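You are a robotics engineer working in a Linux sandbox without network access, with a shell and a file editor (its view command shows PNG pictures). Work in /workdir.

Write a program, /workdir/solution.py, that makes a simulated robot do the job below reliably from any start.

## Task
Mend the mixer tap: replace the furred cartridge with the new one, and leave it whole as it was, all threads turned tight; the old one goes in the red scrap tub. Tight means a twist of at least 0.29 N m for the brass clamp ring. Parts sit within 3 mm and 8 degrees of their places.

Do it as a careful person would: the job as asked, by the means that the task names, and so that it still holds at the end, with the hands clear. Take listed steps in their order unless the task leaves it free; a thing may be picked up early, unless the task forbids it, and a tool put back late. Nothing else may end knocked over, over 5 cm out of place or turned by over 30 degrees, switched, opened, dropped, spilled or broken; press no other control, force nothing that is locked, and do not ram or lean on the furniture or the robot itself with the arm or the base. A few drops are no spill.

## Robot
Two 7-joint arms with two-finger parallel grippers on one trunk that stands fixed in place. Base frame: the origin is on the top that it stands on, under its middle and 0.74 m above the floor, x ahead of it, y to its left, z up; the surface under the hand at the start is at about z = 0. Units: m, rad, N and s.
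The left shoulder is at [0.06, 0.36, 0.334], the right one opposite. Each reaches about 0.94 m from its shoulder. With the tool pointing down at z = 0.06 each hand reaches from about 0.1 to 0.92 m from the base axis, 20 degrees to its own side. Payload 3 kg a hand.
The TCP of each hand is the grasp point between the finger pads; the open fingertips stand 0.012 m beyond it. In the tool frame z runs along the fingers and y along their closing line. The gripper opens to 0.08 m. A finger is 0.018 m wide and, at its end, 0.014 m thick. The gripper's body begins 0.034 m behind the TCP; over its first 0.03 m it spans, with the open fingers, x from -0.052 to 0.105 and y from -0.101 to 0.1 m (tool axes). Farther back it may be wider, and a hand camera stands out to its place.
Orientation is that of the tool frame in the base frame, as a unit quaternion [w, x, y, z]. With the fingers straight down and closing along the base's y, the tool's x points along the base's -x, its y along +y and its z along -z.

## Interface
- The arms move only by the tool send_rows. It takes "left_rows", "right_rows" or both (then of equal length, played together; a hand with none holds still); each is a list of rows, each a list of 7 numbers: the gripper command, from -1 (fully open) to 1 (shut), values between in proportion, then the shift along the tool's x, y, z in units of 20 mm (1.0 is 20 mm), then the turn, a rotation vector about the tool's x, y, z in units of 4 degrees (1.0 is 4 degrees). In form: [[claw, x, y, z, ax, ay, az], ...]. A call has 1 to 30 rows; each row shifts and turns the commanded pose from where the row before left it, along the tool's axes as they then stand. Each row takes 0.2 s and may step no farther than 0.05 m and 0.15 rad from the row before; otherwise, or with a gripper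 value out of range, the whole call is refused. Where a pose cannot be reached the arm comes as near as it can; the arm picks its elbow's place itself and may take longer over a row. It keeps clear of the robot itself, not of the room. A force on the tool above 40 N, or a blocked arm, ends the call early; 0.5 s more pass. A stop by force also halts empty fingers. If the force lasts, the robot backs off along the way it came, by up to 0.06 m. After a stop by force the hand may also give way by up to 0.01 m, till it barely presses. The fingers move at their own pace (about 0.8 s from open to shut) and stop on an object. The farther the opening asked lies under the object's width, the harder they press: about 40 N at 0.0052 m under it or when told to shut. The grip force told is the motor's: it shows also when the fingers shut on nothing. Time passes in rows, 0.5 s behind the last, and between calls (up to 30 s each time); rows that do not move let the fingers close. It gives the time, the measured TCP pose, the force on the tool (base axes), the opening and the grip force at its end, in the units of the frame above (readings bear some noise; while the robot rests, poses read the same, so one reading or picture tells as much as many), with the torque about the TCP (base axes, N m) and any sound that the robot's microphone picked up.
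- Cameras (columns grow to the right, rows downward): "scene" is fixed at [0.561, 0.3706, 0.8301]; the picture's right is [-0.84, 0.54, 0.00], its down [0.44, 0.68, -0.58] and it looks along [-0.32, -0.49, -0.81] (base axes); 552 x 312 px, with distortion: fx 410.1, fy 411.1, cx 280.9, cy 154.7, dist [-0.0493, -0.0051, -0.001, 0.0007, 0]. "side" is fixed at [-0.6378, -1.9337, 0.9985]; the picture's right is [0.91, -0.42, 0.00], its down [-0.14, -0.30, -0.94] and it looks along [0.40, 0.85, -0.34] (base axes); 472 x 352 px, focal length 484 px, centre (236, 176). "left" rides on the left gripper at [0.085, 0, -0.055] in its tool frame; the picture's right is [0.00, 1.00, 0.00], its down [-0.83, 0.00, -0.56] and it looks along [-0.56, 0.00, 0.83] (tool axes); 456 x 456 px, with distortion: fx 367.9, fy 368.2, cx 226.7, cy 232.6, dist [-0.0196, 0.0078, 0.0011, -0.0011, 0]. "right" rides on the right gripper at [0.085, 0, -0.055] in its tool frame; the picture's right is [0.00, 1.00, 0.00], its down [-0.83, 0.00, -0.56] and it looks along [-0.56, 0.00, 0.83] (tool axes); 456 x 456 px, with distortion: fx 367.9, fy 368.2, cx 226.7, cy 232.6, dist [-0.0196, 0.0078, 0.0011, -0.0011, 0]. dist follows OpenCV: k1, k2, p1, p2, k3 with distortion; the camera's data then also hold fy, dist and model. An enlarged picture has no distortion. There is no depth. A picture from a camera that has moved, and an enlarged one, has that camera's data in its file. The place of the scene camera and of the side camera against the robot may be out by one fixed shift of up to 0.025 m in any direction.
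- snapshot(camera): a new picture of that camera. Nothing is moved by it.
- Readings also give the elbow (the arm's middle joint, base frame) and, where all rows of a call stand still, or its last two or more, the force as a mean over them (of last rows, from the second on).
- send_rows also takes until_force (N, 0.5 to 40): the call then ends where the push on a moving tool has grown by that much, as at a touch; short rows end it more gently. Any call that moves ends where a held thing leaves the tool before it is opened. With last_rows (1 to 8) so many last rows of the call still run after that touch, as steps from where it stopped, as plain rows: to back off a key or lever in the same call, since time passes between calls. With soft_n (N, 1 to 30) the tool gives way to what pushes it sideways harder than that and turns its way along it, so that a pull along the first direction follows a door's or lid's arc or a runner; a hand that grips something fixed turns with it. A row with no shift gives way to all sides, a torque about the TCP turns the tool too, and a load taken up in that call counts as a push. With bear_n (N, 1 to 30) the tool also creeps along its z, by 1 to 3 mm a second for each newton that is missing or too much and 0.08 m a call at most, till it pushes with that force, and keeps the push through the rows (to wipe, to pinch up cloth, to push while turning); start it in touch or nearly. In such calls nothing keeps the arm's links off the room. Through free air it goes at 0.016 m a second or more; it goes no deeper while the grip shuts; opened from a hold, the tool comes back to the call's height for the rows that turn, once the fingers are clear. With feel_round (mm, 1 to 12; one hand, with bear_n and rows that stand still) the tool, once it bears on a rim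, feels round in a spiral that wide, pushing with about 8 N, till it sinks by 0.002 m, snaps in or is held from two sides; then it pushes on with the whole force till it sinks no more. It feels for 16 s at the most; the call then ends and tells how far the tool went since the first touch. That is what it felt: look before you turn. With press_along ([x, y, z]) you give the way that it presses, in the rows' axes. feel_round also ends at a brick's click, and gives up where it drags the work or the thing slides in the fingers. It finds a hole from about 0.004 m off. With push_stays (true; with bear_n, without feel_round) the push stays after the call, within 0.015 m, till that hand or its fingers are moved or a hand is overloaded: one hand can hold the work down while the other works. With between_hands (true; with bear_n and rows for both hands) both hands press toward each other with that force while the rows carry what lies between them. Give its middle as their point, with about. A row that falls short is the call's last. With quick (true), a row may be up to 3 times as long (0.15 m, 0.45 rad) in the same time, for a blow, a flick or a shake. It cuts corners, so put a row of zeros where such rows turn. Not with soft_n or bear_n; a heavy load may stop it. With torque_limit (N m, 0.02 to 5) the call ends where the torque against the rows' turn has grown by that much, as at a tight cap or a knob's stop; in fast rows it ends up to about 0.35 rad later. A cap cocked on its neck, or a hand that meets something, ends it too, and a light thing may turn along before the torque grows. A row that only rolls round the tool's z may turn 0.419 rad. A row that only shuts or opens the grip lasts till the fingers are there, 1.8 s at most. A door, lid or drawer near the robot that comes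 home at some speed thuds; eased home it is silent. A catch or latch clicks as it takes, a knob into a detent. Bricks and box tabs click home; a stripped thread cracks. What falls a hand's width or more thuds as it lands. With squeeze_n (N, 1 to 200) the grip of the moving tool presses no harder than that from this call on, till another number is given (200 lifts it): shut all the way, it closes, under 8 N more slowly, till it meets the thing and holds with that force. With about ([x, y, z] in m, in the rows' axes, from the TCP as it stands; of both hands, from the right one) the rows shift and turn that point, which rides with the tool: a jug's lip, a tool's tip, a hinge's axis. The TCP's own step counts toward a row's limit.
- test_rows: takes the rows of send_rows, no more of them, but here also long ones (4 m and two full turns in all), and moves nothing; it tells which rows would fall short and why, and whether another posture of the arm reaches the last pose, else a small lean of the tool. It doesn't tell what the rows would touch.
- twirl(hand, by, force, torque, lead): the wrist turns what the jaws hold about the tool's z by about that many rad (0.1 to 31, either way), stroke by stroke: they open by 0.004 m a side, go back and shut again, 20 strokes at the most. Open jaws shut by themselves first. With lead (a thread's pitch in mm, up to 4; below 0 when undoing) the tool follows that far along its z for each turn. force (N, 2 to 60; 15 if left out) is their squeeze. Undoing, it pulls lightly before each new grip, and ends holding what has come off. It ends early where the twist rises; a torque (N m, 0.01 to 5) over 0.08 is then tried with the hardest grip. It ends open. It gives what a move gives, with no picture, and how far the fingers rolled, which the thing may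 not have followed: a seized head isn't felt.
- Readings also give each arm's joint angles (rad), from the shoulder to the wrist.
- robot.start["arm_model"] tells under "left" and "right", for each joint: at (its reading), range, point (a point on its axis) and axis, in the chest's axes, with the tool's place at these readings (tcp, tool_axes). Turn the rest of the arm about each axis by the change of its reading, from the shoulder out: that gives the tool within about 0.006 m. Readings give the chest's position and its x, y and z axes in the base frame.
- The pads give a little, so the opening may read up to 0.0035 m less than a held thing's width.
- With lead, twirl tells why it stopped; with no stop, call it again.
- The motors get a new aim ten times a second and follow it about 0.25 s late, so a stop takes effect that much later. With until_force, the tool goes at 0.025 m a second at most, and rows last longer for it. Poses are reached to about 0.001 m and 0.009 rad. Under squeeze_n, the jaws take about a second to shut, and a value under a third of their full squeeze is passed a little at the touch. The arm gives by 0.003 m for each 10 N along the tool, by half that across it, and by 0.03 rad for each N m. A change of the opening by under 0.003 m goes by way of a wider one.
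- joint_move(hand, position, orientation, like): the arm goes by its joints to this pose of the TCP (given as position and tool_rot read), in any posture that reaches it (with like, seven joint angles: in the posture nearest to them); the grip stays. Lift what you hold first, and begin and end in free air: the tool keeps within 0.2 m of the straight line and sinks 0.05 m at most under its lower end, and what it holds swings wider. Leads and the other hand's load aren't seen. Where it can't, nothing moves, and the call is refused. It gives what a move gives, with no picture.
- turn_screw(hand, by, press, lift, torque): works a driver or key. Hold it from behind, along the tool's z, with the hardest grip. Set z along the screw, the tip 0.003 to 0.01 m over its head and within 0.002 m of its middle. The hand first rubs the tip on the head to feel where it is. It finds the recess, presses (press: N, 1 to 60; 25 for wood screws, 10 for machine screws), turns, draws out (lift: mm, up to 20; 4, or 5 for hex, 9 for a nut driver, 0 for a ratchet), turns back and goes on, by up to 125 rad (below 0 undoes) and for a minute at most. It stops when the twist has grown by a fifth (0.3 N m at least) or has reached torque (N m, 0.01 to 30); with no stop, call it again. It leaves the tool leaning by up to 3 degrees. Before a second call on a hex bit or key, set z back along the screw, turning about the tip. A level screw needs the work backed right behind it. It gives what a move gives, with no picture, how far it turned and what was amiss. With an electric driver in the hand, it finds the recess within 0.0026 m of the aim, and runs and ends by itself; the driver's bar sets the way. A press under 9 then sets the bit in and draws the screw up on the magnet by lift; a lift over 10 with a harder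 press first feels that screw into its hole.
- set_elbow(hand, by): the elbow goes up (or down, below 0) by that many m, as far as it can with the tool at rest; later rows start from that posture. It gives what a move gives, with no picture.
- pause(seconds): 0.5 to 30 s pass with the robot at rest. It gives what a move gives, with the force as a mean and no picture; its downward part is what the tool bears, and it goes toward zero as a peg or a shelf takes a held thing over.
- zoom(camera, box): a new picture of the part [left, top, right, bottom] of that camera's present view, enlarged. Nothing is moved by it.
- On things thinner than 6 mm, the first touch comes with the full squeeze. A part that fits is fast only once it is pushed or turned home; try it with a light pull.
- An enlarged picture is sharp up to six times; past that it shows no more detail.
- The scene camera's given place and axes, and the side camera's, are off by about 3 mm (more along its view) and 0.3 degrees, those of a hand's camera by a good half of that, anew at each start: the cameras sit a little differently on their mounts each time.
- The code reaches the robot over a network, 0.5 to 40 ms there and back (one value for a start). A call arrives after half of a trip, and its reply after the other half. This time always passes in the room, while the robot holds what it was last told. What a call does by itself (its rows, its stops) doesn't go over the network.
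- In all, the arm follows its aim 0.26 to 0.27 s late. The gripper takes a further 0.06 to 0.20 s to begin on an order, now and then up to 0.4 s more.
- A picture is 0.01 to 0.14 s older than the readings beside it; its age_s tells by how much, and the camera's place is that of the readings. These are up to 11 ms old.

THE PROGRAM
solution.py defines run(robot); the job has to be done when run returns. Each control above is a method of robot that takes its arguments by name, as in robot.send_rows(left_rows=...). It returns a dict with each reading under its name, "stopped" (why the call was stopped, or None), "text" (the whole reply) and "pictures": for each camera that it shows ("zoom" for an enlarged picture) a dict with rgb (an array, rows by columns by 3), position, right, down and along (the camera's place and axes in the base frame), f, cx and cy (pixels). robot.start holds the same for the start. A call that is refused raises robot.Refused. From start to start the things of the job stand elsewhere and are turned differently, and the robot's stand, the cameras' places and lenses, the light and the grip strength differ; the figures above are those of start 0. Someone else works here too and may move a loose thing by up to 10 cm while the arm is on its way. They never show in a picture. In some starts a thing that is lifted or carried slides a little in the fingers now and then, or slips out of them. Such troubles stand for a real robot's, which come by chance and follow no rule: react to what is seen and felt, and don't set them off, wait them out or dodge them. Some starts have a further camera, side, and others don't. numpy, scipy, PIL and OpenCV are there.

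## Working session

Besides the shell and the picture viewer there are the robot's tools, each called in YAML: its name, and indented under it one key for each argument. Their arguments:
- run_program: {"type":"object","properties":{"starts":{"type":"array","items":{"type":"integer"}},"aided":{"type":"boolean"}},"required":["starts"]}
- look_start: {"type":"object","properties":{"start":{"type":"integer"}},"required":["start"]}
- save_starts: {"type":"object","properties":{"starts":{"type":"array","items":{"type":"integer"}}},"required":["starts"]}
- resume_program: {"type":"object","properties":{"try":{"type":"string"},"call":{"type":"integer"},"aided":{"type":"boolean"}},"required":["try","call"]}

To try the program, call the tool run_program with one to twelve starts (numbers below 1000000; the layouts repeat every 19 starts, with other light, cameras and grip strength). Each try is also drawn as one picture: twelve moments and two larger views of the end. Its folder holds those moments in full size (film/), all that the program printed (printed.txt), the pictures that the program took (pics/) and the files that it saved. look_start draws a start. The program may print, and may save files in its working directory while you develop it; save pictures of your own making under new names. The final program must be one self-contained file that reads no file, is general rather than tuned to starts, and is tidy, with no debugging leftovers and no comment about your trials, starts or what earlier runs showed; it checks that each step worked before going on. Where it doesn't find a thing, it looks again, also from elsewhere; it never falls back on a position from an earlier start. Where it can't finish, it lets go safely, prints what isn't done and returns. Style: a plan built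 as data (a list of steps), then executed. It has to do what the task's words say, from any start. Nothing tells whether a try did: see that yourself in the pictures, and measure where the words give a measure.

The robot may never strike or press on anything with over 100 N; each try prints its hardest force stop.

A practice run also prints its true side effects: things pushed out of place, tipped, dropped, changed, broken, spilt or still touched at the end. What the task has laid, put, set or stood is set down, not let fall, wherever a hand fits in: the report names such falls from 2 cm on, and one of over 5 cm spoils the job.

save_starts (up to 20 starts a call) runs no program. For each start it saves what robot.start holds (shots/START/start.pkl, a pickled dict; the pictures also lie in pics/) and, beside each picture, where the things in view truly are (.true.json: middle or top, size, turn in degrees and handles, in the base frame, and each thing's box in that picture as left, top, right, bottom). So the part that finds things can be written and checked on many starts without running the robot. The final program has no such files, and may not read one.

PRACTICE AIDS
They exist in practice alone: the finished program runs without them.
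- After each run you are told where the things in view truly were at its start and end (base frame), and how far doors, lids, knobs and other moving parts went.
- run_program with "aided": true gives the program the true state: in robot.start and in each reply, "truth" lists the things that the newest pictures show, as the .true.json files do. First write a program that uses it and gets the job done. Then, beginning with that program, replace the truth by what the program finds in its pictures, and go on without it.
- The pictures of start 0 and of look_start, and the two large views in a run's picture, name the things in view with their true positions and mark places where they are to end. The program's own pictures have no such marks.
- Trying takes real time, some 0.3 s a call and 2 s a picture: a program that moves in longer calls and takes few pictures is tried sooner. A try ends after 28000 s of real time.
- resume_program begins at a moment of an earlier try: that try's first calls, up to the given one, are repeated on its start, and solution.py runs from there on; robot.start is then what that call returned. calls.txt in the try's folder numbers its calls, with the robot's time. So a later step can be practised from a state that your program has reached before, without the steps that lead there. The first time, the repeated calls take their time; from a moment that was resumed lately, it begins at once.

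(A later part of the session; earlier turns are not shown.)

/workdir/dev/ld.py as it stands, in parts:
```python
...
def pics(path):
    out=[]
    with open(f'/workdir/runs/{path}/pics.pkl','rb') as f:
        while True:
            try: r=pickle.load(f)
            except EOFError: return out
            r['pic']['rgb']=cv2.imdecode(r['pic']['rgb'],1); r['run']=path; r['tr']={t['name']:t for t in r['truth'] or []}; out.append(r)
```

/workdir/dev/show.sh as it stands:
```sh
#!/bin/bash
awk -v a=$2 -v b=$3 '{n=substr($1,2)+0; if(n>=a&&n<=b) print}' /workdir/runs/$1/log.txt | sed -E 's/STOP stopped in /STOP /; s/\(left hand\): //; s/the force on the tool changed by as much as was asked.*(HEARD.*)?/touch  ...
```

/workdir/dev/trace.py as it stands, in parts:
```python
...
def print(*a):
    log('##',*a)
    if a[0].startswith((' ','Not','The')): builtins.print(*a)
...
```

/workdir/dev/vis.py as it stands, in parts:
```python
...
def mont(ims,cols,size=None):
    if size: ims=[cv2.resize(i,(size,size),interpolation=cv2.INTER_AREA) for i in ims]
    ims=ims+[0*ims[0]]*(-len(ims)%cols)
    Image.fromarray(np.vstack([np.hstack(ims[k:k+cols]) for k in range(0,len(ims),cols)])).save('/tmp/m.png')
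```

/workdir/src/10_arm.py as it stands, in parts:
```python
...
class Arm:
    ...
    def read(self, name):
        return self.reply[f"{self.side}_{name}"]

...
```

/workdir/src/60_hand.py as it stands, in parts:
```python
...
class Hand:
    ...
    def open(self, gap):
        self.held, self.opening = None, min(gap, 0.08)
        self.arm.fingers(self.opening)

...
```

```bash
cd /workdir && cat dev/off.py; cat dev/vis.py | head -40; for s in 30 33 39; do echo "=== $s"; n=$(grep -m1 "SLIP MADE furred" runs/034_start$s/log.txt | sed -E 's/^\[([0-9]+) .*/\1/'); awk -v a=$n '{n=substr($1,2)+0; if(n>=a) print}' runs/034_start$s/log.txt | grep "recognise\|##" | sed -E 's/recognise furred cartridge//; s/ +/ /g; s/was \[[^]]*\]//; s/\(array\(\[[^]]*, +([-0-9. ]*)\]\),/yaw \1 tilt/' | cut -c1-170 | head -24; done
```

```text
exec(open('dev/vis.py').read())
import pickle
class Fake:
    class Refused(Exception): pass
    def __init__(s): s.start=pickle.load(open('shots/0/start.pkl','rb'))
    def test_rows(s,**k): return {'text':''}
def job_at(run,idx=-1):
    P=pics(run); r=P[idx]; j=Job(Fake()); j.room.tap=r['tap']; j.room.table_tint=r['tint']; j.hand.mount=r['mount']
    T={}
    for q in P[:len(P)+idx+1 if idx<0 else idx+1]:
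        for k,t in q['tr'].items():
            if 'centre' in t: T[k]=t
    t=T['red scrap tub']; j.room.tub=np.r_[t['centre'][:2],0,t['yaw']]
    for p in j.parts.values():
        p.place,p.spot=r['spots'][p.name]
    return j,P,T
import sys; sys.path.insert(0,'/workdir/dev'); from ld import *; G=load(); globals().update(G)
from PIL import Image
np.set_printoptions(precision=2,suppress=True,linewidth=170)
PARTS={p.name:p for p in make_parts().values()}
def tspot(r,name):
    t=r['tr'].get({'lever':'mixer lever'}.get(name,name))
    if t is None: return None
    yaw=t['yaw']-90; c=np.array(t['centre'][:2])
    if name=='lever': c=c-0.0335*heading(yaw)
    if 'cartridge' in name: c=c-0.0015*heading(yaw)
    return np.r_[c,t['foot_top_z'][0],yaw]
def draw(view,shape,turn,origin,hidden=None,sc=1,col=(0,255,0)):
    im=cv2.resize(view.rgb.astype(np.uint8),None,fx=sc,fy=sc,interpolation=cv2.INTER_CUBIC); P=shape.edges((view.eye-origin)@turn)[0]@turn.T+origin
    for u in (view.project(P)+0.5)*sc-0.5: cv2.circle(im,tuple(np.int32(np.round(u*16))),12,col,-1,cv2.LINE_AA,4)
    return im
def mont(ims,cols,size=None):
    if size: ims=[cv2.resize(i,(size,size),interpolation=cv2.INTER_AREA) for i in ims]
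    ims=ims+[0*ims[0]]*(-len(ims)%cols)
    Image.fromarray(np.vstack([np.hstack(ims[k:k+cols]) for k in range(0,len(ims),cols)])).save('/tmp/m.png')
=== 30
[197 269s] ## SLIP MADE furred cartridge
[198 270s] ## the furred cartridge has left the fingers
[204 274s] at [ 0.1746 -0.0947] score 0.5 lie 1 [ 0.1799 -0.1009 0. 184.5841]  true [0.184, -0.1, 0.017] yaw 4.  tilt 90)
[205 274s] at [ 0.2061 -0.1907] score 0.31 lie 0 [ 0.2073 -0.1902 0. 39.773 ]  true [0.184, -0.1, 0.017] yaw 4.  tilt 90)
[230 305s] recognise lever at [ 0.2827 -0.1586] score 0.63 lie 0 [ 0.2803 -0.1602 0. -217.7461]  true [0.254, -0.139, 0.017] yaw -218.  tilt 0)
[247 336s] ## no way to the furred cartridge
[261 354s] at [ 0.1748 -0.0997] score 0.44 lie 1 [ 0.179 -0.0986 0. 183.9508]  true [0.184, -0.1, 0.017] yaw 4.  tilt 90)
[262 354s] at [ 0.2108 -0.1867] score 0.1 lie 0 [ 0.2187 -0.19 0. 184.5841]  true [0.184, -0.1, 0.017] yaw 4.  tilt 90)
[289 393s] at [0.3527 0.2641] score 0.5 lie 1 [ 0.3618 0.2585 0. -27.0444]  true [0.357, 0.262, 0.016] yaw -208.  tilt 90)
[313 425s] at [0.3516 0.2841] score 0.49 lie 1 [ 0.3605 0.2798 0. -24.737 ]  true [0.355, 0.283, 0.016] yaw -206.  tilt 90)
[336 455s] at [0.354 0.2579] score 0.49 lie 1 [ 0.3584 0.2606 0. -28.7216]  true [0.355, 0.264, 0.016] yaw -209.  tilt 90)
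[341 462s] ## the fingers did not find the furred cartridge
[350 476s] at [0.363 0.2594] score 0.55 lie 1 [ 0.3586 0.261 0. -27.666 ]  true [0.355, 0.264, 0.016] yaw -208.  tilt 90)
[360 488s] at [0.3548 0.26 ] score 0.49 lie 1 [ 0.3589 0.2615 0. -28.1549]  true [0.355, 0.264, 0.016] yaw -208.  tilt 90)
[394 519s] at [0.3411 0.3003] score 0.47 lie 1 [ 0.3366 0.3019 0. -22.8318]  true [0.333, 0.305, 0.016] yaw -202.  tilt 90)
[428 550s] at [0.3446 0.298 ] score 0.48 lie 1 [ 0.3405 0.2998 0. -22.7322]  true [0.337, 0.302, 0.016] yaw -202.  tilt 90)
[463 580s] at [0.3434 0.299 ] score 0.49 lie 1 [ 0.3394 0.3001 0. -22.8132]  true [0.336, 0.303, 0.016] yaw -202.  tilt 90)
[496 611s] at [0.3442 0.2977] score 0.46 lie 1 [ 0.3398 0.2996 0. -23.0071]  true [0.336, 0.302, 0.016] yaw -202.  tilt 90)
[526 642s] at [0.3242 0.2996] score 0.5 lie 1 [ 0.3211 0.3002 0. -23.446 ]  true [0.317, 0.303, 0.016] yaw -203.  tilt 90)
[553 668s] ## the furred cartridge does not stand up
[564 679s] at [0.3444 0.2995] score 0.49 lie 1 [ 0.341 0.3009 0. -22.4757]  true [0.337, 0.303, 0.016] yaw -202.  tilt 90)
[594 710s] at [0.3234 0.2991] score 0.48 lie 1 [ 0.3198 0.3001 0. -23.7033]  true [0.316, 0.303, 0.016] yaw -203.  tilt 90)
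[629 741s] at [0.3438 0.2992] score 0.49 lie 1 [ 0.3405 0.3004 0. -22.8472]  true [0.336, 0.303, 0.016] yaw -202.  tilt 90)
[662 770s] at [0.3424 0.2995] score 0.49 lie 1 [ 0.3395 0.3008 0. -22.5979]  true [0.335, 0.303, 0.016] yaw -202.  tilt 90)
=== 33
[203 261s] ## SLIP MADE furred cartridge
[204 263s] ## the furred cartridge has left the fingers
[210 266s] at [ 0.1408 -0.1395] score 0.6 lie 1 [ 0.1485 -0.14 0. -171.8641]  true [0.152, -0.139, 0.019] yaw -172.  tilt 90)
[225 286s] at [ 0.1388 -0.1402] score 0.56 lie 1 [ 0.1497 -0.1386 0. -172.7141]  true [0.152, -0.139, 0.019] yaw -172.  tilt 90)
[249 321s] at [0.4242 0.2829] score 0.56 lie 1 [ 0.4418 0.2819 0. 157.6965]  true [0.444, 0.279, 0.019] yaw -202.  tilt 90)
[272 351s] at [0.4168 0.263 ] score 0.53 lie 1 [ 0.4337 0.2605 0. -197.038 ]  true [0.436, 0.259, 0.019] yaw -196.  tilt 90)
[273 351s] at [0.4333 0.3395] score 0.2 lie 0 [ 0.4328 0.3386 0. -184.5714]  true [0.436, 0.259, 0.019] yaw -196.  tilt 90)
[280 358s] at [0.4161 0.2651] score 0.53 lie 1 [ 0.4337 0.2597 0. -195.1991]  true [0.436, 0.259, 0.019] yaw -196.  tilt 90)
[302 387s] at [0.4207 0.2619] score 0.54 lie 1 [ 0.4405 0.2603 0. -184.2281]  true [0.443, 0.26, 0.019] yaw -185.  tilt 90)
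[327 421s] at [0.4236 0.2828] score 0.53 lie 1 [ 0.4403 0.2819 0. -201.2494]  true [0.442, 0.28, 0.019] yaw -202.  tilt 90)
[331 428s] ## the fingers did not find the furred cartridge
[340 440s] at [0.4312 0.2806] score 0.61 lie 1 [ 0.438 0.2777 0. -201.5717]  true [0.442, 0.276, 0.019] yaw -201.  tilt 90)
[350 451s] at [0.4223 0.2839] score 0.54 lie 1 [ 0.44 0.2778 0. -202.155 ]  true [0.442, 0.276, 0.019] yaw -201.  tilt 90)
[372 481s] at [0.4207 0.2697] score 0.51 lie 1 [ 0.4395 0.2693 0. -184.2962]  true [0.442, 0.269, 0.019] yaw -185.  tilt 90)
[373 481s] at [0.4342 0.3387] score 0.2 lie 0 [ 0.4334 0.3387 0. -184.824 ]  true [0.442, 0.269, 0.019] yaw -185.  tilt 90)
[380 488s] at [0.4152 0.2713] score 0.25 lie 1 [ 0.4311 0.2694 0. -185.1518]  true [0.442, 0.269, 0.019] yaw -185.  tilt 90)
[381 488s] at [0.4347 0.3403] score 0.22 lie 0 [ 0.4329 0.3407 0. -184.2962]  true [0.442, 0.269, 0.019] yaw -185.  tilt 90)
[386 493s] at [0.4307 0.2708] score 0.63 lie 1 [ 0.4379 0.2688 0. -184.3795]  true [0.442, 0.269, 0.019] yaw -185.  tilt 90)
[393 500s] at [0.4206 0.2704] score 0.54 lie 1 [ 0.4395 0.2691 0. -183.8795]  true [0.442, 0.269, 0.019] yaw -185.  tilt 90)
[417 532s] at [0.4225 0.2839] score 0.56 lie 1 [ 0.44 0.2805 0. 156.8566]  true [0.442, 0.279, 0.019] yaw -202.  tilt 90)
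[441 566s] at [0.4001 0.2687] score 0.55 lie 1 [ 0.4148 0.2618 0. 155.8394]  true [0.417, 0.261, 0.019] yaw -205.  tilt 90)
[464 601s] at [0.4034 0.2682] score 0.52 lie 1 [ 0.42 0.2598 0. 155.165 ]  true [0.423, 0.259, 0.019] yaw -206.  tilt 90)
[488 632s] at [0.4163 0.2617] score 0.24 lie 1 [ 0.4309 0.2601 0. -184.4377]  true [0.443, 0.26, 0.019] yaw -185.  tilt 90)
[489 632s] at [0.4343 0.3382] score 0.2 lie 0 [ 0.4338 0.338 0. -184.5766]  true [0.443, 0.26, 0.019] yaw -185.  tilt 90)
=== 39
[304 325s] ## SLIP MADE furred cartridge
[305 327s] ## the furred cartridge has left the fingers
[315 335s] at [ 0.0769 -0.0341] score 0.46 lie 1 [ 0.0614 -0.0422 0. 97.7562]  true [0.063, -0.047, 0.017] yaw -262.  tilt 90)
[316 335s] at [-0.0086 -0.2276] score 0.19 lie 1 [-0.0198 -0.2315 0. 30.645 ]  true [0.063, -0.047, 0.017] yaw -262.  tilt 90)
[464 362s] at [ 0.0639 -0.0504] score 0.42 lie 1 [ 0.0628 -0.0429 0. 97.5617]  true [0.063, -0.047, 0.017] yaw -262.  tilt 90)
[465 362s] at [ 0.0579 -0.2394] score 0.22 lie 0 [ 0.0565 -0.2532 0.012 97.7562]  true [0.063, -0.047, 0.017] yaw -262.  tilt 90)
[466 362s] at [ 0.0459 -0.2859] score 0.18 lie 1 [ 0.0419 -0.2878 0. 74.9173]  true [0.063, -0.047, 0.017] yaw -262.  tilt 90)
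[612 388s] at [ 0.0639 -0.0505] score 0.41 lie 1 [ 0.0627 -0.043 0. 97.5562]  true [0.063, -0.047, 0.017] yaw -262.  tilt 90)
[613 388s] at [ 0.0594 -0.2395] score 0.23 lie 0 [ 0.0524 -0.2551 0.012 97.5617]  true [0.063, -0.047, 0.017] yaw -262.  tilt 90)
[614 388s] at [ 0.0504 -0.2875] score 0.17 lie 1 [ 0.0443 -0.2879 0. 75.1117]  true [0.063, -0.047, 0.017] yaw -262.  tilt 90)
[760 421s] at [ 0.0648 -0.0502] score 0.42 lie 1 [ 0.0627 -0.0426 0. 97.6673]  true [0.063, -0.047, 0.017] yaw -262.  tilt 90)
[761 421s] at [ 0.0603 -0.2392] score 0.24 lie 0 [ 0.0657 -0.2535 0.012 97.5562]  true [0.063, -0.047, 0.017] yaw -262.  tilt 90)
[762 421s] at [ 0.0468 -0.2842] score 0.17 lie 1 [ 0.0417 -0.2876 0. 76.1728]  true [0.063, -0.047, 0.017] yaw -262.  tilt 90)
[908 448s] at [ 0.0651 -0.0503] score 0.42 lie 1 [ 0.063 -0.043 0. 97.7395]  true [0.063, -0.047, 0.017] yaw -262.  tilt 90)
[909 448s] at [ 0.0591 -0.2393] score 0.23 lie 0 [ 0.0661 -0.2542 0.012 97.6673]  true [0.063, -0.047, 0.017] yaw -262.  tilt 90)
[910 448s] at [ 0.0516 -0.2888] score 0.18 lie 1 [ 0.0649 -0.2925 0. 93.8006]  true [0.063, -0.047, 0.017] yaw -262.  tilt 90)
[1056 475s] at [ 0.0635 -0.0508] score 0.42 lie 1 [ 0.0628 -0.0431 0. 97.5117]  true [0.063, -0.047, 0.017] yaw -262.  tilt 90)
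[1057 475s] at [ 0.059 -0.2398] score 0.24 lie 0 [ 0.0659 -0.2545 0.012 97.7395]  true [0.063, -0.047, 0.017] yaw -262.  tilt 90)
[1058 475s] at [ 0.0455 -0.2848] score 0.19 lie 1 [ 0.0401 -0.2888 0. 68.8395]  true [0.063, -0.047, 0.017] yaw -262.  tilt 90)
[1058 475s] ## the furred cartridge does not stay in one place
[1207 503s] at [ 0.0632 -0.0503] score 0.42 lie 1 [ 0.0626 -0.0428 0. 97.695 ]  true [0.063, -0.047, 0.017] yaw -262.  tilt 90)
[1208 503s] at [ 0.0587 -0.2393] score 0.24 lie 0 [ 0.0657 -0.2539 0.012 97.5117]  true [0.063, -0.047, 0.017] yaw -262.  tilt 90)
[1209 503s] at [ 0.0512 -0.2888] score 0.18 lie 1 [ 0.0399 -0.2883 0. 69.5562]  true [0.063, -0.047, 0.017] yaw -262.  tilt 90)
[1355 529s] at [ 0.0635 -0.0514] score 0.4 lie 1 [ 0.0627 -0.0428 0. 97.5006]  true [0.063, -0.047, 0.017] yaw -262.  tilt 90)
```

```bash
cd /workdir && dev/show.sh 034_start33 210 335 200 | grep -v "find_tub" | sed -E 's/F \[[^]]*\] T [-0-9.]*//; s/q\[.*//; s/test: fall short: row [0-9, ]*/T:/' | grep -v "until_force\|recognise" | cut -c1-130 | head -100
```

```text
[211 269s] send 1 fingers [ 0.0557 -0.1723 0.2816] [-90.2 16.6 -0.2]  gap 0.0581 
[212 270s] send 1 fingers [ 0.0557 -0.1723 0.2816] [-90.2 16.6 -0.2]  gap 0.0581 
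[213 270s] send 1 fingers [ 0.0557 -0.1723 0.2816] [-90.2 16.6 -0.2]  gap 0.0581 
[215 274s] send 14 [ 0.1226 -0.1478 0.2804] [-12. 3.6 -2.6]  gap 0.0581 
[216 274s] T:(row 1: the arm would meet the other arm; short by 0.02 m and 0.0 rad; another posture of the arm reaches the
[218 277s] send 14 [ 0.24 -0.1001 0.3206] [-68.9 0.1 0.1]  gap 0.0581 
[219 280s] join 0 [ 0.2401 -0.0996 0.3201] [-68.4 0. 0. ]  gap 0.0581 
[221 283s] send 11 [ 0.1376 -0.1412 0.3192] [ 8.1 -0.1 -0.1]  gap 0.0581 
[222 285s] send 9 [ 0.138 -0.1411 0.1073] [ 8. 0. -0.1]  gap 0.0581 
[223 286s] send 2 [ 0.1376 -0.1407 0.1071] [ 8. 0. -0.1]  gap 0.0581 
[226 288s] send 3 [ 0.1394 -0.1403 0.0553] [ 7.5 -0.1 -0. ]  gap 0.0581 
[228 291s] send 1 [ 0.1384 -0.141 0.0185] [ 7.3 -0.1 -0. ]  gap 0.0581 
[229 292s] send 1 [ 0.1391 -0.14 0.0185] [ 7.3 -0.1 -0.1]  gap 0.0581 
[230 293s] send 1 fingers [ 0.139 -0.14 0.0184] [ 7.3 -0.1 -0. ]  gap 0.0337 ('gf', 31.8) 
[231 294s] send 3 [ 0.1391 -0.1397 0.0304] [ 7.3 -0.1 -0. ]  gap 0.0337 
[232 295s] send 3 [ 0.1387 -0.1391 0.0684] [ 7.3 -0.1 -0.1]  gap 0.0337 
[234 306s] send 18 [0.4304 0.2836 0.1496] [-21.8 -0.1 0.2]  gap 0.0337 
[235 307s] send 3 [0.4322 0.2838 0.0773] [-21.9 -0.1 0.1]  gap 0.0337 
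[238 312s] send 1 fingers [0.431 0.2844 0.0185] [-21.9 0. 0.1]  gap 0.0514 
[239 314s] send 3 [0.4315 0.2857 0.03 ] [-21.8 0. 0.1]  gap 0.0514 
[240 315s] send 4 [0.43 0.2839 0.0865] [-21.9 0. 0.1]  gap 0.0514 
[241 316s] send 1 fingers [0.4301 0.2838 0.0865] [-21.9 0. 0.1]  gap 0.0577 
[242 316s] send 1 fingers [0.4301 0.2838 0.0865] [-21.9 0. 0.1]  gap 0.0577 
[243 317s] send 1 fingers [0.4301 0.2838 0.0865] [-21.9 0. 0.1]  gap 0.0577 
[245 319s] send 6 [0.431 0.2846 0.1502] [8. 0.1 0.1]  gap 0.0577 
[246 320s] send 2 [0.4298 0.2854 0.1066] [7.9 0.2 0. ]  gap 0.0577 
[247 321s] send 2 [0.4297 0.2855 0.1068] [7.9 0.1 0.1]  gap 0.0577 
[250 323s] send 3 [0.4308 0.287 0.054 ] [7.9 0.2 0.1]  gap 0.0577 
[251 324s] send 1 [0.4308 0.2869 0.0554] [7.3 0.1 0.1]  gap 0.0577 
[253 327s] send 1 [0.4321 0.2863 0.0187] [ 7.5 -0.2 -0.2]  gap 0.0577 
[254 328s] MOVED furred cartridge [0.444, 0.279, 0.019] -> [0.438, 0.285, 0.019] -94.0 tilt 90
[254 328s] send 1 fingers [0.4322 0.2863 0.0186] [ 7.5 -0.2 -0.2]  gap 0.0364 ('gf', 32.5) 
[255 329s] send 3 [0.4323 0.2861 0.0311] [ 7.5 -0.2 -0.2]  gap 0.0364 
[256 330s] send 3 [0.4315 0.285 0.0678] [ 7.6 -0.2 -0.2]  gap 0.0364 
[258 338s] send 5 [0.4303 0.26 0.151 ] [-4.9 -0. -0.1]  gap 0.0364 
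[259 339s] send 3 [0.4294 0.2601 0.08 ] [-4.8 -0.1 -0.1]  gap 0.0364 
[262 345s] send 1 fingers [0.43 0.2593 0.0185] [-4.8 -0.1 -0.2]  gap 0.0524 
[263 346s] send 3 [0.4293 0.2595 0.0308] [-4.8 -0.1 -0.2]  gap 0.0524 
[264 347s] send 4 [0.4293 0.2604 0.0861] [-4.8 -0.1 -0.2]  gap 0.0524 
[265 348s] send 1 fingers [0.4293 0.2604 0.0861] [-4.8 -0.1 -0.2]  gap 0.058 
[266 349s] send 1 fingers [0.4293 0.2603 0.0861] [-4.8 -0.1 -0.2]  gap 0.058 
[267 349s] send 1 fingers [0.4293 0.2603 0.0861] [-4.8 -0.1 -0.2]  gap 0.058 
[269 350s] send 1 [0.4279 0.26 0.1068] [-4.8 -0.1 -0.2]  gap 0.058 
[270 351s] send 2 [0.4278 0.2601 0.1067] [-4.8 -0.1 -0.2]  gap 0.058 
[274 354s] send 1 fingers [0.4278 0.2601 0.1067] [-4.8 -0.1 -0.2]  gap 0.058 
[276 356s] send 4 [0.4231 0.2633 0.1506] [-17.4 -0.1 0.1]  gap 0.058 
[277 357s] send 2 [0.4224 0.2621 0.1072] [-17.2 0.1 -0. ]  gap 0.058 
[278 358s] send 2 [0.4225 0.2621 0.1071] [-17.2 0.1 0.1]  gap 0.058 
[281 360s] send 3 [0.4231 0.2615 0.0557] [-15.4 0.2 -0.1]  gap 0.058 
[283 363s] send 1 [0.4224 0.2621 0.0186] [-15.4 0.2 -0.1]  gap 0.058 
[284 364s] send 1 fingers [0.4225 0.2621 0.0186] [-15.4 0.2 -0.1]  gap 0.0338 ('gf', 31.9) 
[285 365s] send 3 [0.4229 0.2621 0.0303] [-15.4 0.2 -0.1]  gap 0.0338 
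[286 366s] send 3 [0.4227 0.2621 0.0675] [-15.4 0.2 -0.1]  gap 0.0338 
[288 373s] send 5 [0.4276 0.2602 0.1493] [-5.2 0. 0.2]  gap 0.0338 
[289 374s] send 3 [0.4272 0.2587 0.0792] [-5.2 0. 0.2]  gap 0.0337 
[292 380s] send 1 fingers [0.4289 0.261 0.0193] [-5.2 0. 0.2]  gap 0.0516 
[293 382s] send 3 [0.4282 0.2614 0.031 ] [-5.2 0. 0.2]  gap 0.0516 
[294 383s] send 4 [0.4268 0.2612 0.0867] [-5.2 0. 0.2]  gap 0.0516 
[295 384s] send 1 fingers [0.4269 0.2613 0.0867] [-5.2 0. 0.2]  gap 0.0577 
[296 385s] send 1 fingers [0.4269 0.2613 0.0867] [-5.2 0. 0.2]  gap 0.0577 
[297 385s] send 1 fingers [0.4269 0.2613 0.0867] [-5.2 0. 0.2]  gap 0.0577 
[299 386s] send 1 [0.4271 0.2609 0.1073] [-4.7 0.2 -0.2]  gap 0.0577 
[300 387s] send 2 [0.4273 0.2608 0.1072] [-4.7 0.2 -0.4]  gap 0.0577 
[303 389s] send 3 [0.4285 0.2609 0.0548] [-4.2 -0.1 -0.3]  gap 0.0577 
[305 392s] send 1 [0.4286 0.2606 0.0182] [-4.2 -0.2 -0.4]  gap 0.0577 
[306 393s] send 1 [0.4286 0.2609 0.018 ] [-4.2 0.1 0.2]  gap 0.0577 
[307 394s] send 1 [0.43 0.2611 0.0182] [-4.2 0.1 0.2]  gap 0.0577 
[308 395s] send 1 fingers [0.4299 0.2611 0.0181] [-4.2 0.1 0.2]  gap 0.0335 ('gf', 31.7) 
[309 396s] send 3 [0.4295 0.2612 0.0302] [-4.2 0.1 0.2]  gap 0.0335 
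[310 397s] send 3 [0.4294 0.2617 0.0681] [-4.2 0.1 0.2]  gap 0.0335 
[312 404s] send 6 [0.4315 0.2832 0.1503] [-21.6 -0. -0.2]  gap 0.0335 
[313 406s] send 3 [0.4312 0.2833 0.0775] [-21.6 -0. -0.1]  gap 0.0335 
[316 412s] send 1 fingers [0.4308 0.2843 0.0176] [-21.6 0.1 -0.1]  gap 0.0515 
[317 413s] send 3 [0.4303 0.2843 0.0301] [-21.6 -0. -0.1]  gap 0.0515 
[318 414s] send 4 [0.4306 0.2846 0.0866] [-21.6 0.1 -0. ]  gap 0.0515 
[319 415s] send 1 fingers [0.4307 0.2845 0.0865] [-21.6 0.1 -0. ]  gap 0.0579 
[320 416s] send 1 fingers [0.4307 0.2845 0.0865] [-21.6 0.1 -0. ]  gap 0.0579 
[321 417s] send 1 fingers [0.4307 0.2845 0.0865] [-21.6 0.1 -0. ]  gap 0.0579 
[323 419s] send 7 [0.4306 0.2837 0.1499] [ 8.3 0.1 -0.1]  gap 0.0579 
[324 420s] send 2 [0.4298 0.2832 0.1076] [ 8.1 -0.1 0.2]  gap 0.0579 
[325 421s] send 2 [0.4296 0.2835 0.1075] [ 8.1 -0.1 0.2]  gap 0.0579 
[328 423s] send 3 [0.4302 0.2855 0.0548] [ 8.7 -0. 0.2]  gap 0.0579 
[330 426s] send 1 [0.4295 0.2855 0.0183] [ 8.8 -0. 0.3]  gap 0.0579 
[331 428s] send 1 fingers [0.4295 0.2855 0.0184] [ 8.8 -0. 0.3]  gap 0.0458 ('gf', 32.3) 
[331 428s] ## the fingers did not find the furred cartridge
[332 429s] send 1 fingers [0.4295 0.2855 0.0183] [ 8.8 -0. 0.3]  gap 0.0577 
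```

```bash
cd /workdir && diff <(sed -n '/def stand_up/,/# ---.*setting down/p;/def ways_to_lay_down/,/# ---.*taking apart/p;/def scrap/,/# ---.*putting together/p' src_029/70_job.py) <(sed -n '/def stand_up/,/# ---.*setting down/p;/def ways_to_lay_down/,/# ---.*taking apart/p;/def scrap/,/# ---.*putting together/p' src/70_job.py)
```

```text
12c12
<                     self.pick_up(part)
---
>                     self.pick_up_or_free(part)
23,24c23,24
<             grip = grip_pose(part.lie, spot, yaw, part.lie.tips[0][0])
<             way = [changed(grip, z=spot[2] + 0.11), grip]
---
>             grip = part.lie.holds[0].pose(spot, yaw, part.lie.tips[0][0])
>             way = [drawn_back(grip, 0.09), grip]
33,39c33,41
<         def ways():
<             yaws = [yaw for yaw in self.grip_yaws(part.lie, part.spot) if not part.lie.sideways or abs(wrap(yaw - part.spot[3])) < 90]
<             return self.ways_to_tip(part, part.spot, yaws * part.fallen, daring)
< 
<         grip = self.approach(part, ways)
<         lie, ground = part.lie, part.spot[2]
<         self.close_on(part, grip, lie.width)
---
>         def plans():
>             lie, spot = part.lie, part.spot
>             turns = (0,) if lie.sideways else (0, 180)
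>             yaws = [self.arm.yaw_near(spot[3] + turn, spot) for turn in turns] if lie.directed else self.hand.yaws(spot)
>             yield lie.holds[0], self.ways_to_tip(part, spot, yaws * part.fallen, daring)
> 
>         hold, grip = self.approach(part, plans)
>         ground = part.spot[2]
>         self.close_on(part, grip, hold.width)
41c43
<         for number, (start, end) in enumerate(lie.tips):
---
>         for number, (start, end) in enumerate(part.lie.tips):
44c46
<                 self.hand.shut_on(lie.width)
---
>                 self.hand.shut_on(hold.width)
48c50
<             self.hand.open(lie.width + 0.009)
---
>             self.hand.open(hold.width + 0.009)
56c58
<             pose = self.hand.pose_for(place, self.arm.yaw_near(yaw - self.hand.twist * (part.lie.play < 90), place))
---
>             pose = self.hand.pose_for(place, self.arm.yaw_near(yaw - self.hand.twist * part.lie.directed, place))
62c64
<         ways = self.ways_to_lay_down(part) if part.fallen else islice(self.ways_to_set_down(part, turn), 60)
---
>         ways = chain(islice(self.ways_to_lay_down(part), 40 * part.fallen), islice(self.ways_to_set_down(part, turn), 60))
65c67
<             self.room.avoid(self.arm.pose)
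---
>             self.room.avoid(self.arm.pose, 0.05)
71,80c73,88
<         if part.place == "lost":
<             self.find(part)
<         self.find_tub()
<         if part.place == "table" and self.room.ground(part.spot)[0] == "tub":
<             return
<         self.fetch(part)
<         floor = np.r_[self.room.tub[:2], TUB_FLOOR]
<         self.hand.go(([changed(pose, z=pose[2] + 0.06), pose]
<                       for pose in (self.hand.pose_for(floor, yaw) for yaw in self.hand.yaws(floor))), ["tub"], "to the tub")
<         if not (self.over_tub() and self.lower_onto(TUB_FLOOR) and self.over_tub()):
---
>         try:
>             self.stand_up(part)
>             self.look_for_tub()
>             self.fetch(part)
>         except NoWay:
>             if self.room.ground(part.spot)[0] == "tub":
>                 return
>             raise
>         floors = placed([(along, 0.0, TUB_FLOOR) for along in (0.0, 0.015, -0.015)], self.room.tub)
>         poses = [self.hand.pose_for(floor, yaw) for floor in floors for yaw in self.hand.yaws(floor)]
>         try:
>             self.hand.go(([changed(pose, z=pose[2] + 0.06), pose] for pose in poses), ["tub"], "to the tub")
>         except NoWay:
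>             self.set_down(part)
>             raise
>         if not (self.over_tub() and self.lower_onto(TUB_FLOOR)):
82c90,99
<         self.let_go("tub", TUB_FLOOR)
---
>         self.let_go("table", TUB_FLOOR)
>         self.look_for_tub()
>         if not (self.room.ground(part.spot)[0] == "tub" and self.sees_colour(part)):
>             part.place = "lost"
>             raise Trouble(f"the {part.name} is not seen in the tub")
> 
>     def sees_colour(self, part):
>         """Whether the part's colour is seen at its spot."""
>         seen = self.hand.snapshot().colours(patch(part.spot[:3] + 0.02 * UP, 0.03, 0.002))
>         return has_colour(seen, part.colour, self.room.table_tint).mean() > 0.06
```

```bash
cd /workdir && grep "##  \|MOVED" runs/034_start36/log.txt | cut -c1-150; n=$(grep -m1 "## fit the red" runs/034_start36/log.txt | sed -E 's/^\[([0-9]+) .*/\1/'); dev/show.sh 034_start36 $n 520 230 | grep -v "find_tub" | sed -E 's/ T [-0-9.]*//; s/test: fall short: row [0-9, ]*/T:/' | cut -c1-200 | head -50
```

```text
[43 54s] ##   SLIP MADE lever
[44 56s] ##   the lever has left the fingers
[89 115s] ##   SLIP MADE red stop ring
[90 117s] ##   the red stop ring has left the fingers
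[408 521s] ##   tightened to 0.41 N m
[425 542s] ##   the hand met something on its way down
[438 565s] ##   no way to the red stop ring
[450 588s] ##   no way to the red stop ring
[462 609s] ##   no way to the red stop ring
[474 629s] ##   no way to the red stop ring
[486 648s] ##   no way to the red stop ring
[498 668s] ##   no way to the red stop ring
[510 688s] ##   no way to the red stop ring
[415 528s] measure_on_tap brass clamp ring rise -0.7 seen 0.84 true (array([ 0.29 , 0.15 , 0.105, -161. ]), 0)
[415 528s] ## fit the red stop ring
[416 531s] send 1 fingers [0.2907 0.1506 0.2005] [-41.8 0. -0.3] F [0.16, 0.18, -0.09] gap 0.059 
[417 531s] send 1 fingers [0.2907 0.1506 0.2005] [-41.8 0. -0.3] F [-0.33, 0.07, -0.1] gap 0.059 
[418 532s] send 1 fingers [0.2907 0.1506 0.2005] [-41.8 0. -0.3] F [-0.09, -0.17, 0.36] gap 0.059 
[419 533s] send 1 fingers [0.2908 0.1506 0.2005] [-41.8 0. -0.3] F [-0.02, -0.13, -0.39] gap 0.0331 
[420 535s] send 1 fingers [0.2908 0.1506 0.2004] [-41.8 0. -0.3] F [-0.13, 0.13, -0.02] gap 0.0592 
[421 536s] send 1 fingers [0.2908 0.1506 0.2004] [-41.8 -0. -0.1] F [-0.23, 0.2, 0.08] gap 0.0333 
[422 537s] send 1 fingers [0.2908 0.1506 0.2004] [-41.8 -0. -0.1] F [0.08, 0.03, -0.02] gap 0.0592 
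[424 541s] send 16 [ 0.6971 -0.0891 0.2618] [-6.9 -0.9 0.3] F [-17.0, 6.7, 5.4] gap 0.0592 q[-2.1 -1. 2.3 0.9 0.7 1.4 0.3] 
[425 542s] send 30 {'until_force': 4} [ 0.6975 -0.0899 0.2617] [-6.7 -1.1 0.1] F [-9.8, 1.6, 3.3] gap 0.0593 STOP row 1 touch 
[425 542s] ## the hand met something on its way down
[426 543s] send 1 fingers [ 0.6972 -0.0899 0.2622] [-6.4 -1.2 0.3] F [-1.04, 0.32, 1.55] gap 0.0715 
[427 544s] send 1 fingers [ 0.697 -0.0897 0.2616] [-6.3 -1.2 0.5] F [-1.37, 0.3, 1.79] gap 0.0594 
[428 549s] join 0 [0.6634 0.0286 0.3 ] [ 16.1 26.7 -36.3] F [1.5, 0.0, 0.9] gap 0.0593 STOP stopped the arm was blocked (hand on something outside); the commanded pose is now the measured one q[-0.4 0
[429 550s] send 1 fingers [0.6632 0.0291 0.3002] [ 16.1 26.7 -36.3] F [0.05, -0.29, 0.19] gap 0.0593 
[430 550s] send 1 fingers [0.6632 0.0291 0.3002] [ 16.1 26.7 -36.3] F [-0.16, 0.21, 0.43] gap 0.0593 
[431 552s] send 1 fingers [0.6632 0.029 0.3001] [ 16.1 26.7 -36.3] F [-0.04, 0.25, 0.07] gap 0.0333 
[432 553s] send 1 fingers [0.6632 0.0291 0.3001] [ 16.1 26.7 -36.3] F [-0.22, 0.18, 0.25] gap 0.0594 
[433 555s] send 1 fingers [0.6632 0.029 0.3001] [ 16.1 26.7 -36.3] F [0.15, 0.08, -0.1] gap 0.0334 
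[434 556s] send 1 fingers [0.6632 0.029 0.3001] [ 16.1 26.7 -36.3] F [-0.07, -0.02, -0.04] gap 0.0593 
[435 558s] send 1 fingers [0.6632 0.0291 0.3 ] [ 16.1 26.7 -36.3] F [-0.07, 0.21, 0.16] gap 0.0331 
[436 559s] send 1 fingers [0.6632 0.0291 0.3 ] [ 16.1 26.7 -36.3] F [-0.08, 0.02, 0.17] gap 0.059 
[437 561s] send 1 fingers [0.6632 0.029 0.2999] [ 16.1 26.7 -36.3] F [-0.17, -0.01, -0.18] gap 0.0333 
[438 565s] send 1 fingers [0.6632 0.029 0.2999] [ 16.1 26.7 -36.3] F [-0.1, 0.0, 0.03] gap 0.0 ('gf', 24.1) 
[438 565s] ## no way to the red stop ring
[439 571s] send 1 fingers [0.6632 0.0291 0.2999] [ 16.1 26.7 -36.3] F [0.12, 0.4, 0.17] gap 0.0119 
[440 572s] send 1 fingers [0.6632 0.0291 0.2998] [ 16.1 26.7 -36.3] F [0.39, -0.23, 0.03] gap 0.059 
[441 574s] send 1 fingers [0.6632 0.0291 0.2998] [ 16.1 26.7 -36.3] F [-0.09, 0.1, 0.41] gap 0.059 
[442 574s] send 1 fingers [0.6632 0.0291 0.2998] [ 16.1 26.7 -36.3] F [0.35, 0.11, -0.11] gap 0.059 
[443 576s] send 1 fingers [0.6632 0.0291 0.2997] [ 16.1 26.7 -36.3] F [0.09, 0.07, -0.23] gap 0.0328 
[444 577s] send 1 fingers [0.6632 0.0291 0.2997] [ 16.1 26.7 -36.3] F [-0.51, -0.05, 0.31] gap 0.0591 
[445 578s] send 1 fingers [0.6632 0.0291 0.2997] [ 16.1 26.7 -36.3] F [-0.07, 0.35, -0.1] gap 0.033 
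[446 580s] send 1 fingers [0.6632 0.0291 0.2996] [ 16.1 26.7 -36.3] F [0.04, -0.34, -0.11] gap 0.059 
[447 581s] send 1 fingers [0.6632 0.029 0.2996] [ 16.1 26.7 -36.3] F [-0.02, 0.02, -0.34] gap 0.0329 
[448 583s] send 1 fingers [0.6632 0.029 0.2996] [ 16.1 26.7 -36.3] F [-0.02, 0.12, -0.2] gap 0.059 
[449 584s] send 1 fingers [0.6632 0.0291 0.2995] [ 16.1 26.8 -36.3] F [-0.05, 0.05, -0.17] gap 0.0327 
[450 588s] send 1 fingers [0.6632 0.029 0.2995] [ 16.1 26.8 -36.3] F [0.0, -0.02, 0.2] gap 0.0 ('gf', 25.3) 
[450 588s] ## no way to the red stop ring
[451 594s] send 1 fingers [0.6631 0.0292 0.2995] [ 16.1 26.8 -36.3] F [-0.36, 0.07, -0.03] gap 0.0122 
[452 596s] send 1 fingers [0.6632 0.0292 0.3006] [ 16.1 26.8 -36.3] F [0.12, -0.14, -0.08] gap 0.0589 
[453 596s] send 1 fingers [0.6632 0.0291 0.3005] [ 16.1 26.8 -36.3] F [-0.11, 0.03, 0.08] gap 0.0589 
[454 597s] send 1 fingers [0.6632 0.0291 0.3006] [ 16.1 26.8 -36.3] F [0.11, 0.3, -0.01] gap 0.0589 
[455 598s] send 1 fingers [0.6632 0.0291 0.3005] [ 16.1 26.8 -36.3] F [-0.21, 0.06, -0.03] gap 0.033 
[456 600s] send 1 fingers [0.6632 0.0291 0.3005] [ 16.1 26.8 -36.3] F [0.02, 0.12, -0.21] gap 0.0594 
[457 601s] send 1 fingers [0.6633 0.0291 0.3004] [ 16.1 26.8 -36.3] F [0.09, -0.06, 0.25] gap 0.033 
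[458 603s] send 1 fingers [0.6633 0.0291 0.3004] [ 16.1 26.8 -36.3] F [-0.14, -0.21, 0.21] gap 0.0588 
[459 604s] send 1 fingers [0.6633 0.0291 0.3004] [ 16.1 26.8 -36.3] F [0.09, 0.07, 0.11] gap 0.0329 
[460 605s] send 1 fingers [0.6633 0.0291 0.3003] [ 16.1 26.8 -36.3] F [-0.11, -0.02, 0.23] gap 0.0587 
[461 606s] send 1 fingers [0.6633 0.0291 0.3003] [ 16.1 26.8 -36.3] F [-0.07, -0.06, -0.05] gap 0.0332 
```

View /workdir/runs/034_start36/film.png

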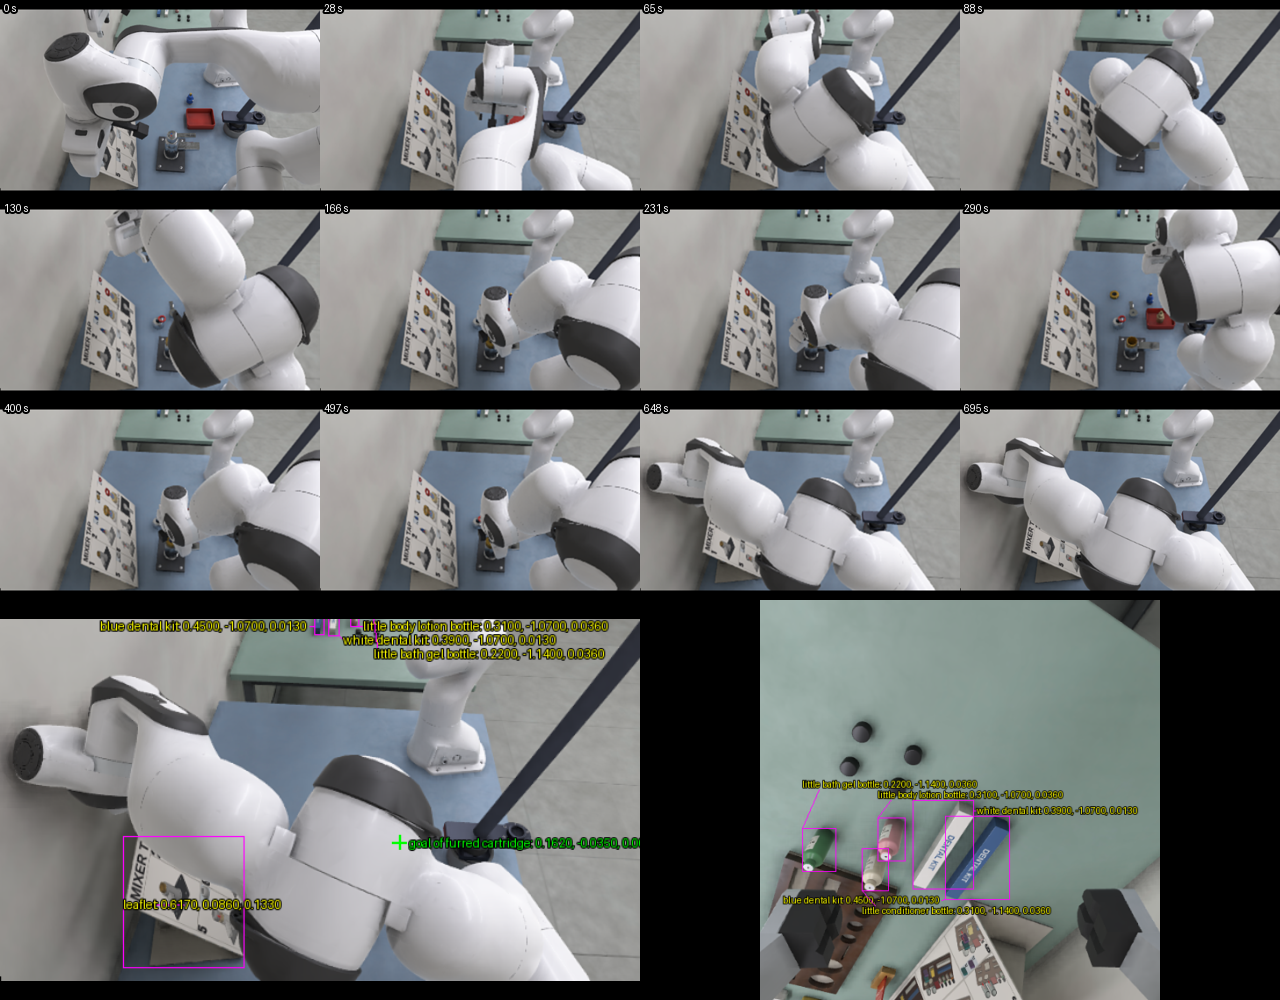

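```bash
cd /workdir && dev/show.sh 034_start36 89 125 230 | grep -v "find_tub" | sed -E 's/ T [-0-9.]*//; s/test: fall short: row [0-9, ]*/T:/' | cut -c1-200 | head -30; python3 - <<'E'
exec(open('dev/vis.py').read())
P=pics('034_start36'); S=[r for r in P if 90<=r['n']<=112]
print([(r['n'],r['kind']) for r in S])
mont([np.asarray(r['pic']['rgb'],np.uint8) for r in S][:12],4,380)
E
```

```text
[89 115s] send 1 fingers [ 0.4026 -0.1777 0.1993] [-67.6 0.2 0.1] F [-0.39, 0.01, -0.02] gap 0.0002 ('gf', 25.4) 
[89 115s] ## SLIP MADE red stop ring
[90 117s] send 4 [ 0.4027 -0.1777 0.1993] [-67.6 0.2 0.1] F [-0.22, 0.06, 0.21] gap 0.0002 
[90 117s] ## the red stop ring has left the fingers
[91 118s] send 1 fingers [ 0.4026 -0.1777 0.1992] [-67.7 0.1 0.2] F [-0.04, -0.07, -0.03] gap 0.0351 
[93 120s] send 6 [ 0.41 -0.1873 0.2791] [-57.6 19.1 0. ] F [1.2, -0.7, -0.4] gap 0.0351 q[ 0.4 0.8 0.9 1.3 -0.5 1.7 0.3] 
[94 121s] send 2 [ 0.4098 -0.1868 0.2793] [-57.6 19. 0.1] F [0.16, -0.17, -0.03] gap 0.0351 
[97 124s] send 10 [ 0.397 -0.1884 0.3389] [-117.6 19.3 -0. ] F [0.2, 0.3, 0.6] gap 0.0351 q[ 0.4 0.7 1.1 1.4 -0.8 1.7 -0.6] 
[98 125s] send 2 [ 0.397 -0.1884 0.3391] [-117.5 19.2 -0.1] F [-0.04, 0.07, -0.15] gap 0.0351 
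[100 125s] recognise red stop ring at [ 0.2145 -0.0656] score 0.23 lie 1 [ 0.1978 -0.0767 0.004 -261.7332] was [ 0.4026 -0.1773 0. -205.2332] true [0.343, -0.008, 0.039] (array([ 0.343, -0.008, 0.034,
[101 130s] join 0 [0.3642 0.0851 0.4902] [-45.1 28.1 0. ] F [0.2, 0.3, -0.1] gap 0.0351 q[-0.9 0.5 2. 1.8 -0.3 2.1 0.3] 
[102 131s] send 2 [0.3646 0.0851 0.4907] [-45.1 28. 0. ] F [0.18, -0.01, -0.12] gap 0.0351 
[104 131s] recognise red stop ring at [0.2105 0.0043] score 0.25 lie 1 [ 0.1936 0.0128 0.004 -259.9332] was [ 0.4026 -0.1773 0. -205.2332] true [0.343, -0.008, 0.039] (array([ 0.343, -0.008, 0.034, -1
[105 131s] recognise red stop ring at [ 0.695 -0.0962] score 0.48 lie 1 [ 0.6974 -0.0911 0. -177.7776] was [ 0.4026 -0.1773 0. -205.2332] true [0.343, -0.008, 0.039] (array([ 0.343, -0.008, 0.034, -19
[106 131s] recognise red stop ring at [ 0.0995 -0.0872] score 0.3 lie 1 [ 0.1026 -0.0747 0. -345.561 ] was [ 0.4026 -0.1773 0. -205.2332] true [0.343, -0.008, 0.039] (array([ 0.343, -0.008, 0.034, -19
[106 131s] ## unscrew the brass clamp ring
[107 136s] send 1 fingers [0.3646 0.0851 0.4906] [-45.1 28. 0. ] F [0.02, 0.14, 0.06] gap 0.0672 
[109 137s] send 4 [0.2905 0.1512 0.4904] [-42.2 -0.2 0.2] F [-0.6, -0.7, -0.5] gap 0.0672 
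[110 140s] send 12 [0.29 0.1514 0.1992] [-42.3 0. 0.1] F [0.4, 0.3, -0.2] gap 0.0672 q[-1.4 1. 2. 2.9 -1. 1.1 0.7] 
[111 142s] send 3 [0.2913 0.151 0.1384] [-42.3 0. 0.1] F [-0.4, -0.7, 0.7] gap 0.0672 
[112 142s] send 1 [0.2903 0.1501 0.1387] [-42.3 0. 0.1] F [-0.2, -0.1, 1.1] gap 0.0672 
[113 144s] send 4 {'until_force': 4} [0.2899 0.1504 0.1224] [-42.3 0. 0.1] F [0.3, 0.9, 0.3] gap 0.0672 
[114 144s] send 1 [0.2897 0.1504 0.1216] [-42.3 0. 0.1] F [-0.6, 0.1, 0.0] gap 0.0672 
[115 146s] send 1 fingers [0.2897 0.1504 0.1216] [-42.3 0. 0.1] F [-0.1, 0.12, -0.02] gap 0.0481 ('gf', 32.7) 
[118 146s] T:(row 24: joint 3, 4, 7 at its end (1 is at the shoulder); short by 0.002 m and 0.087 rad; another posture of th
[119 146s] T:(row 25: joint 3, 7 at its end (1 is at the shoulder); short by 0.001 m and 0.087 rad; anot
[119 146s] window (np.float64(-176.30390702066302), np.float64(61.696092979336996))
[120 148s] send 1 fingers [0.2897 0.1505 0.1216] [-42.3 0. 0.1] F [0.07, 0.11, 0.27] gap 0.0592 
[121 149s] send 4 [0.2889 0.1493 0.1223] [-117.6 0.1 -0.1] F [-0.6, -0.6, 0.0] gap 0.0592 
[122 150s] send 1 [0.29 0.1506 0.1219] [-117.1 0.1 -0.1] F [-0.5, 0.1, 0.0] gap 0.0592 
[(95, 'snapshot'), (99, 'snapshot'), (100, 'zoom'), (103, 'snapshot'), (104, 'zoom'), (105, 'zoom'), (106, 'zoom')]
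```

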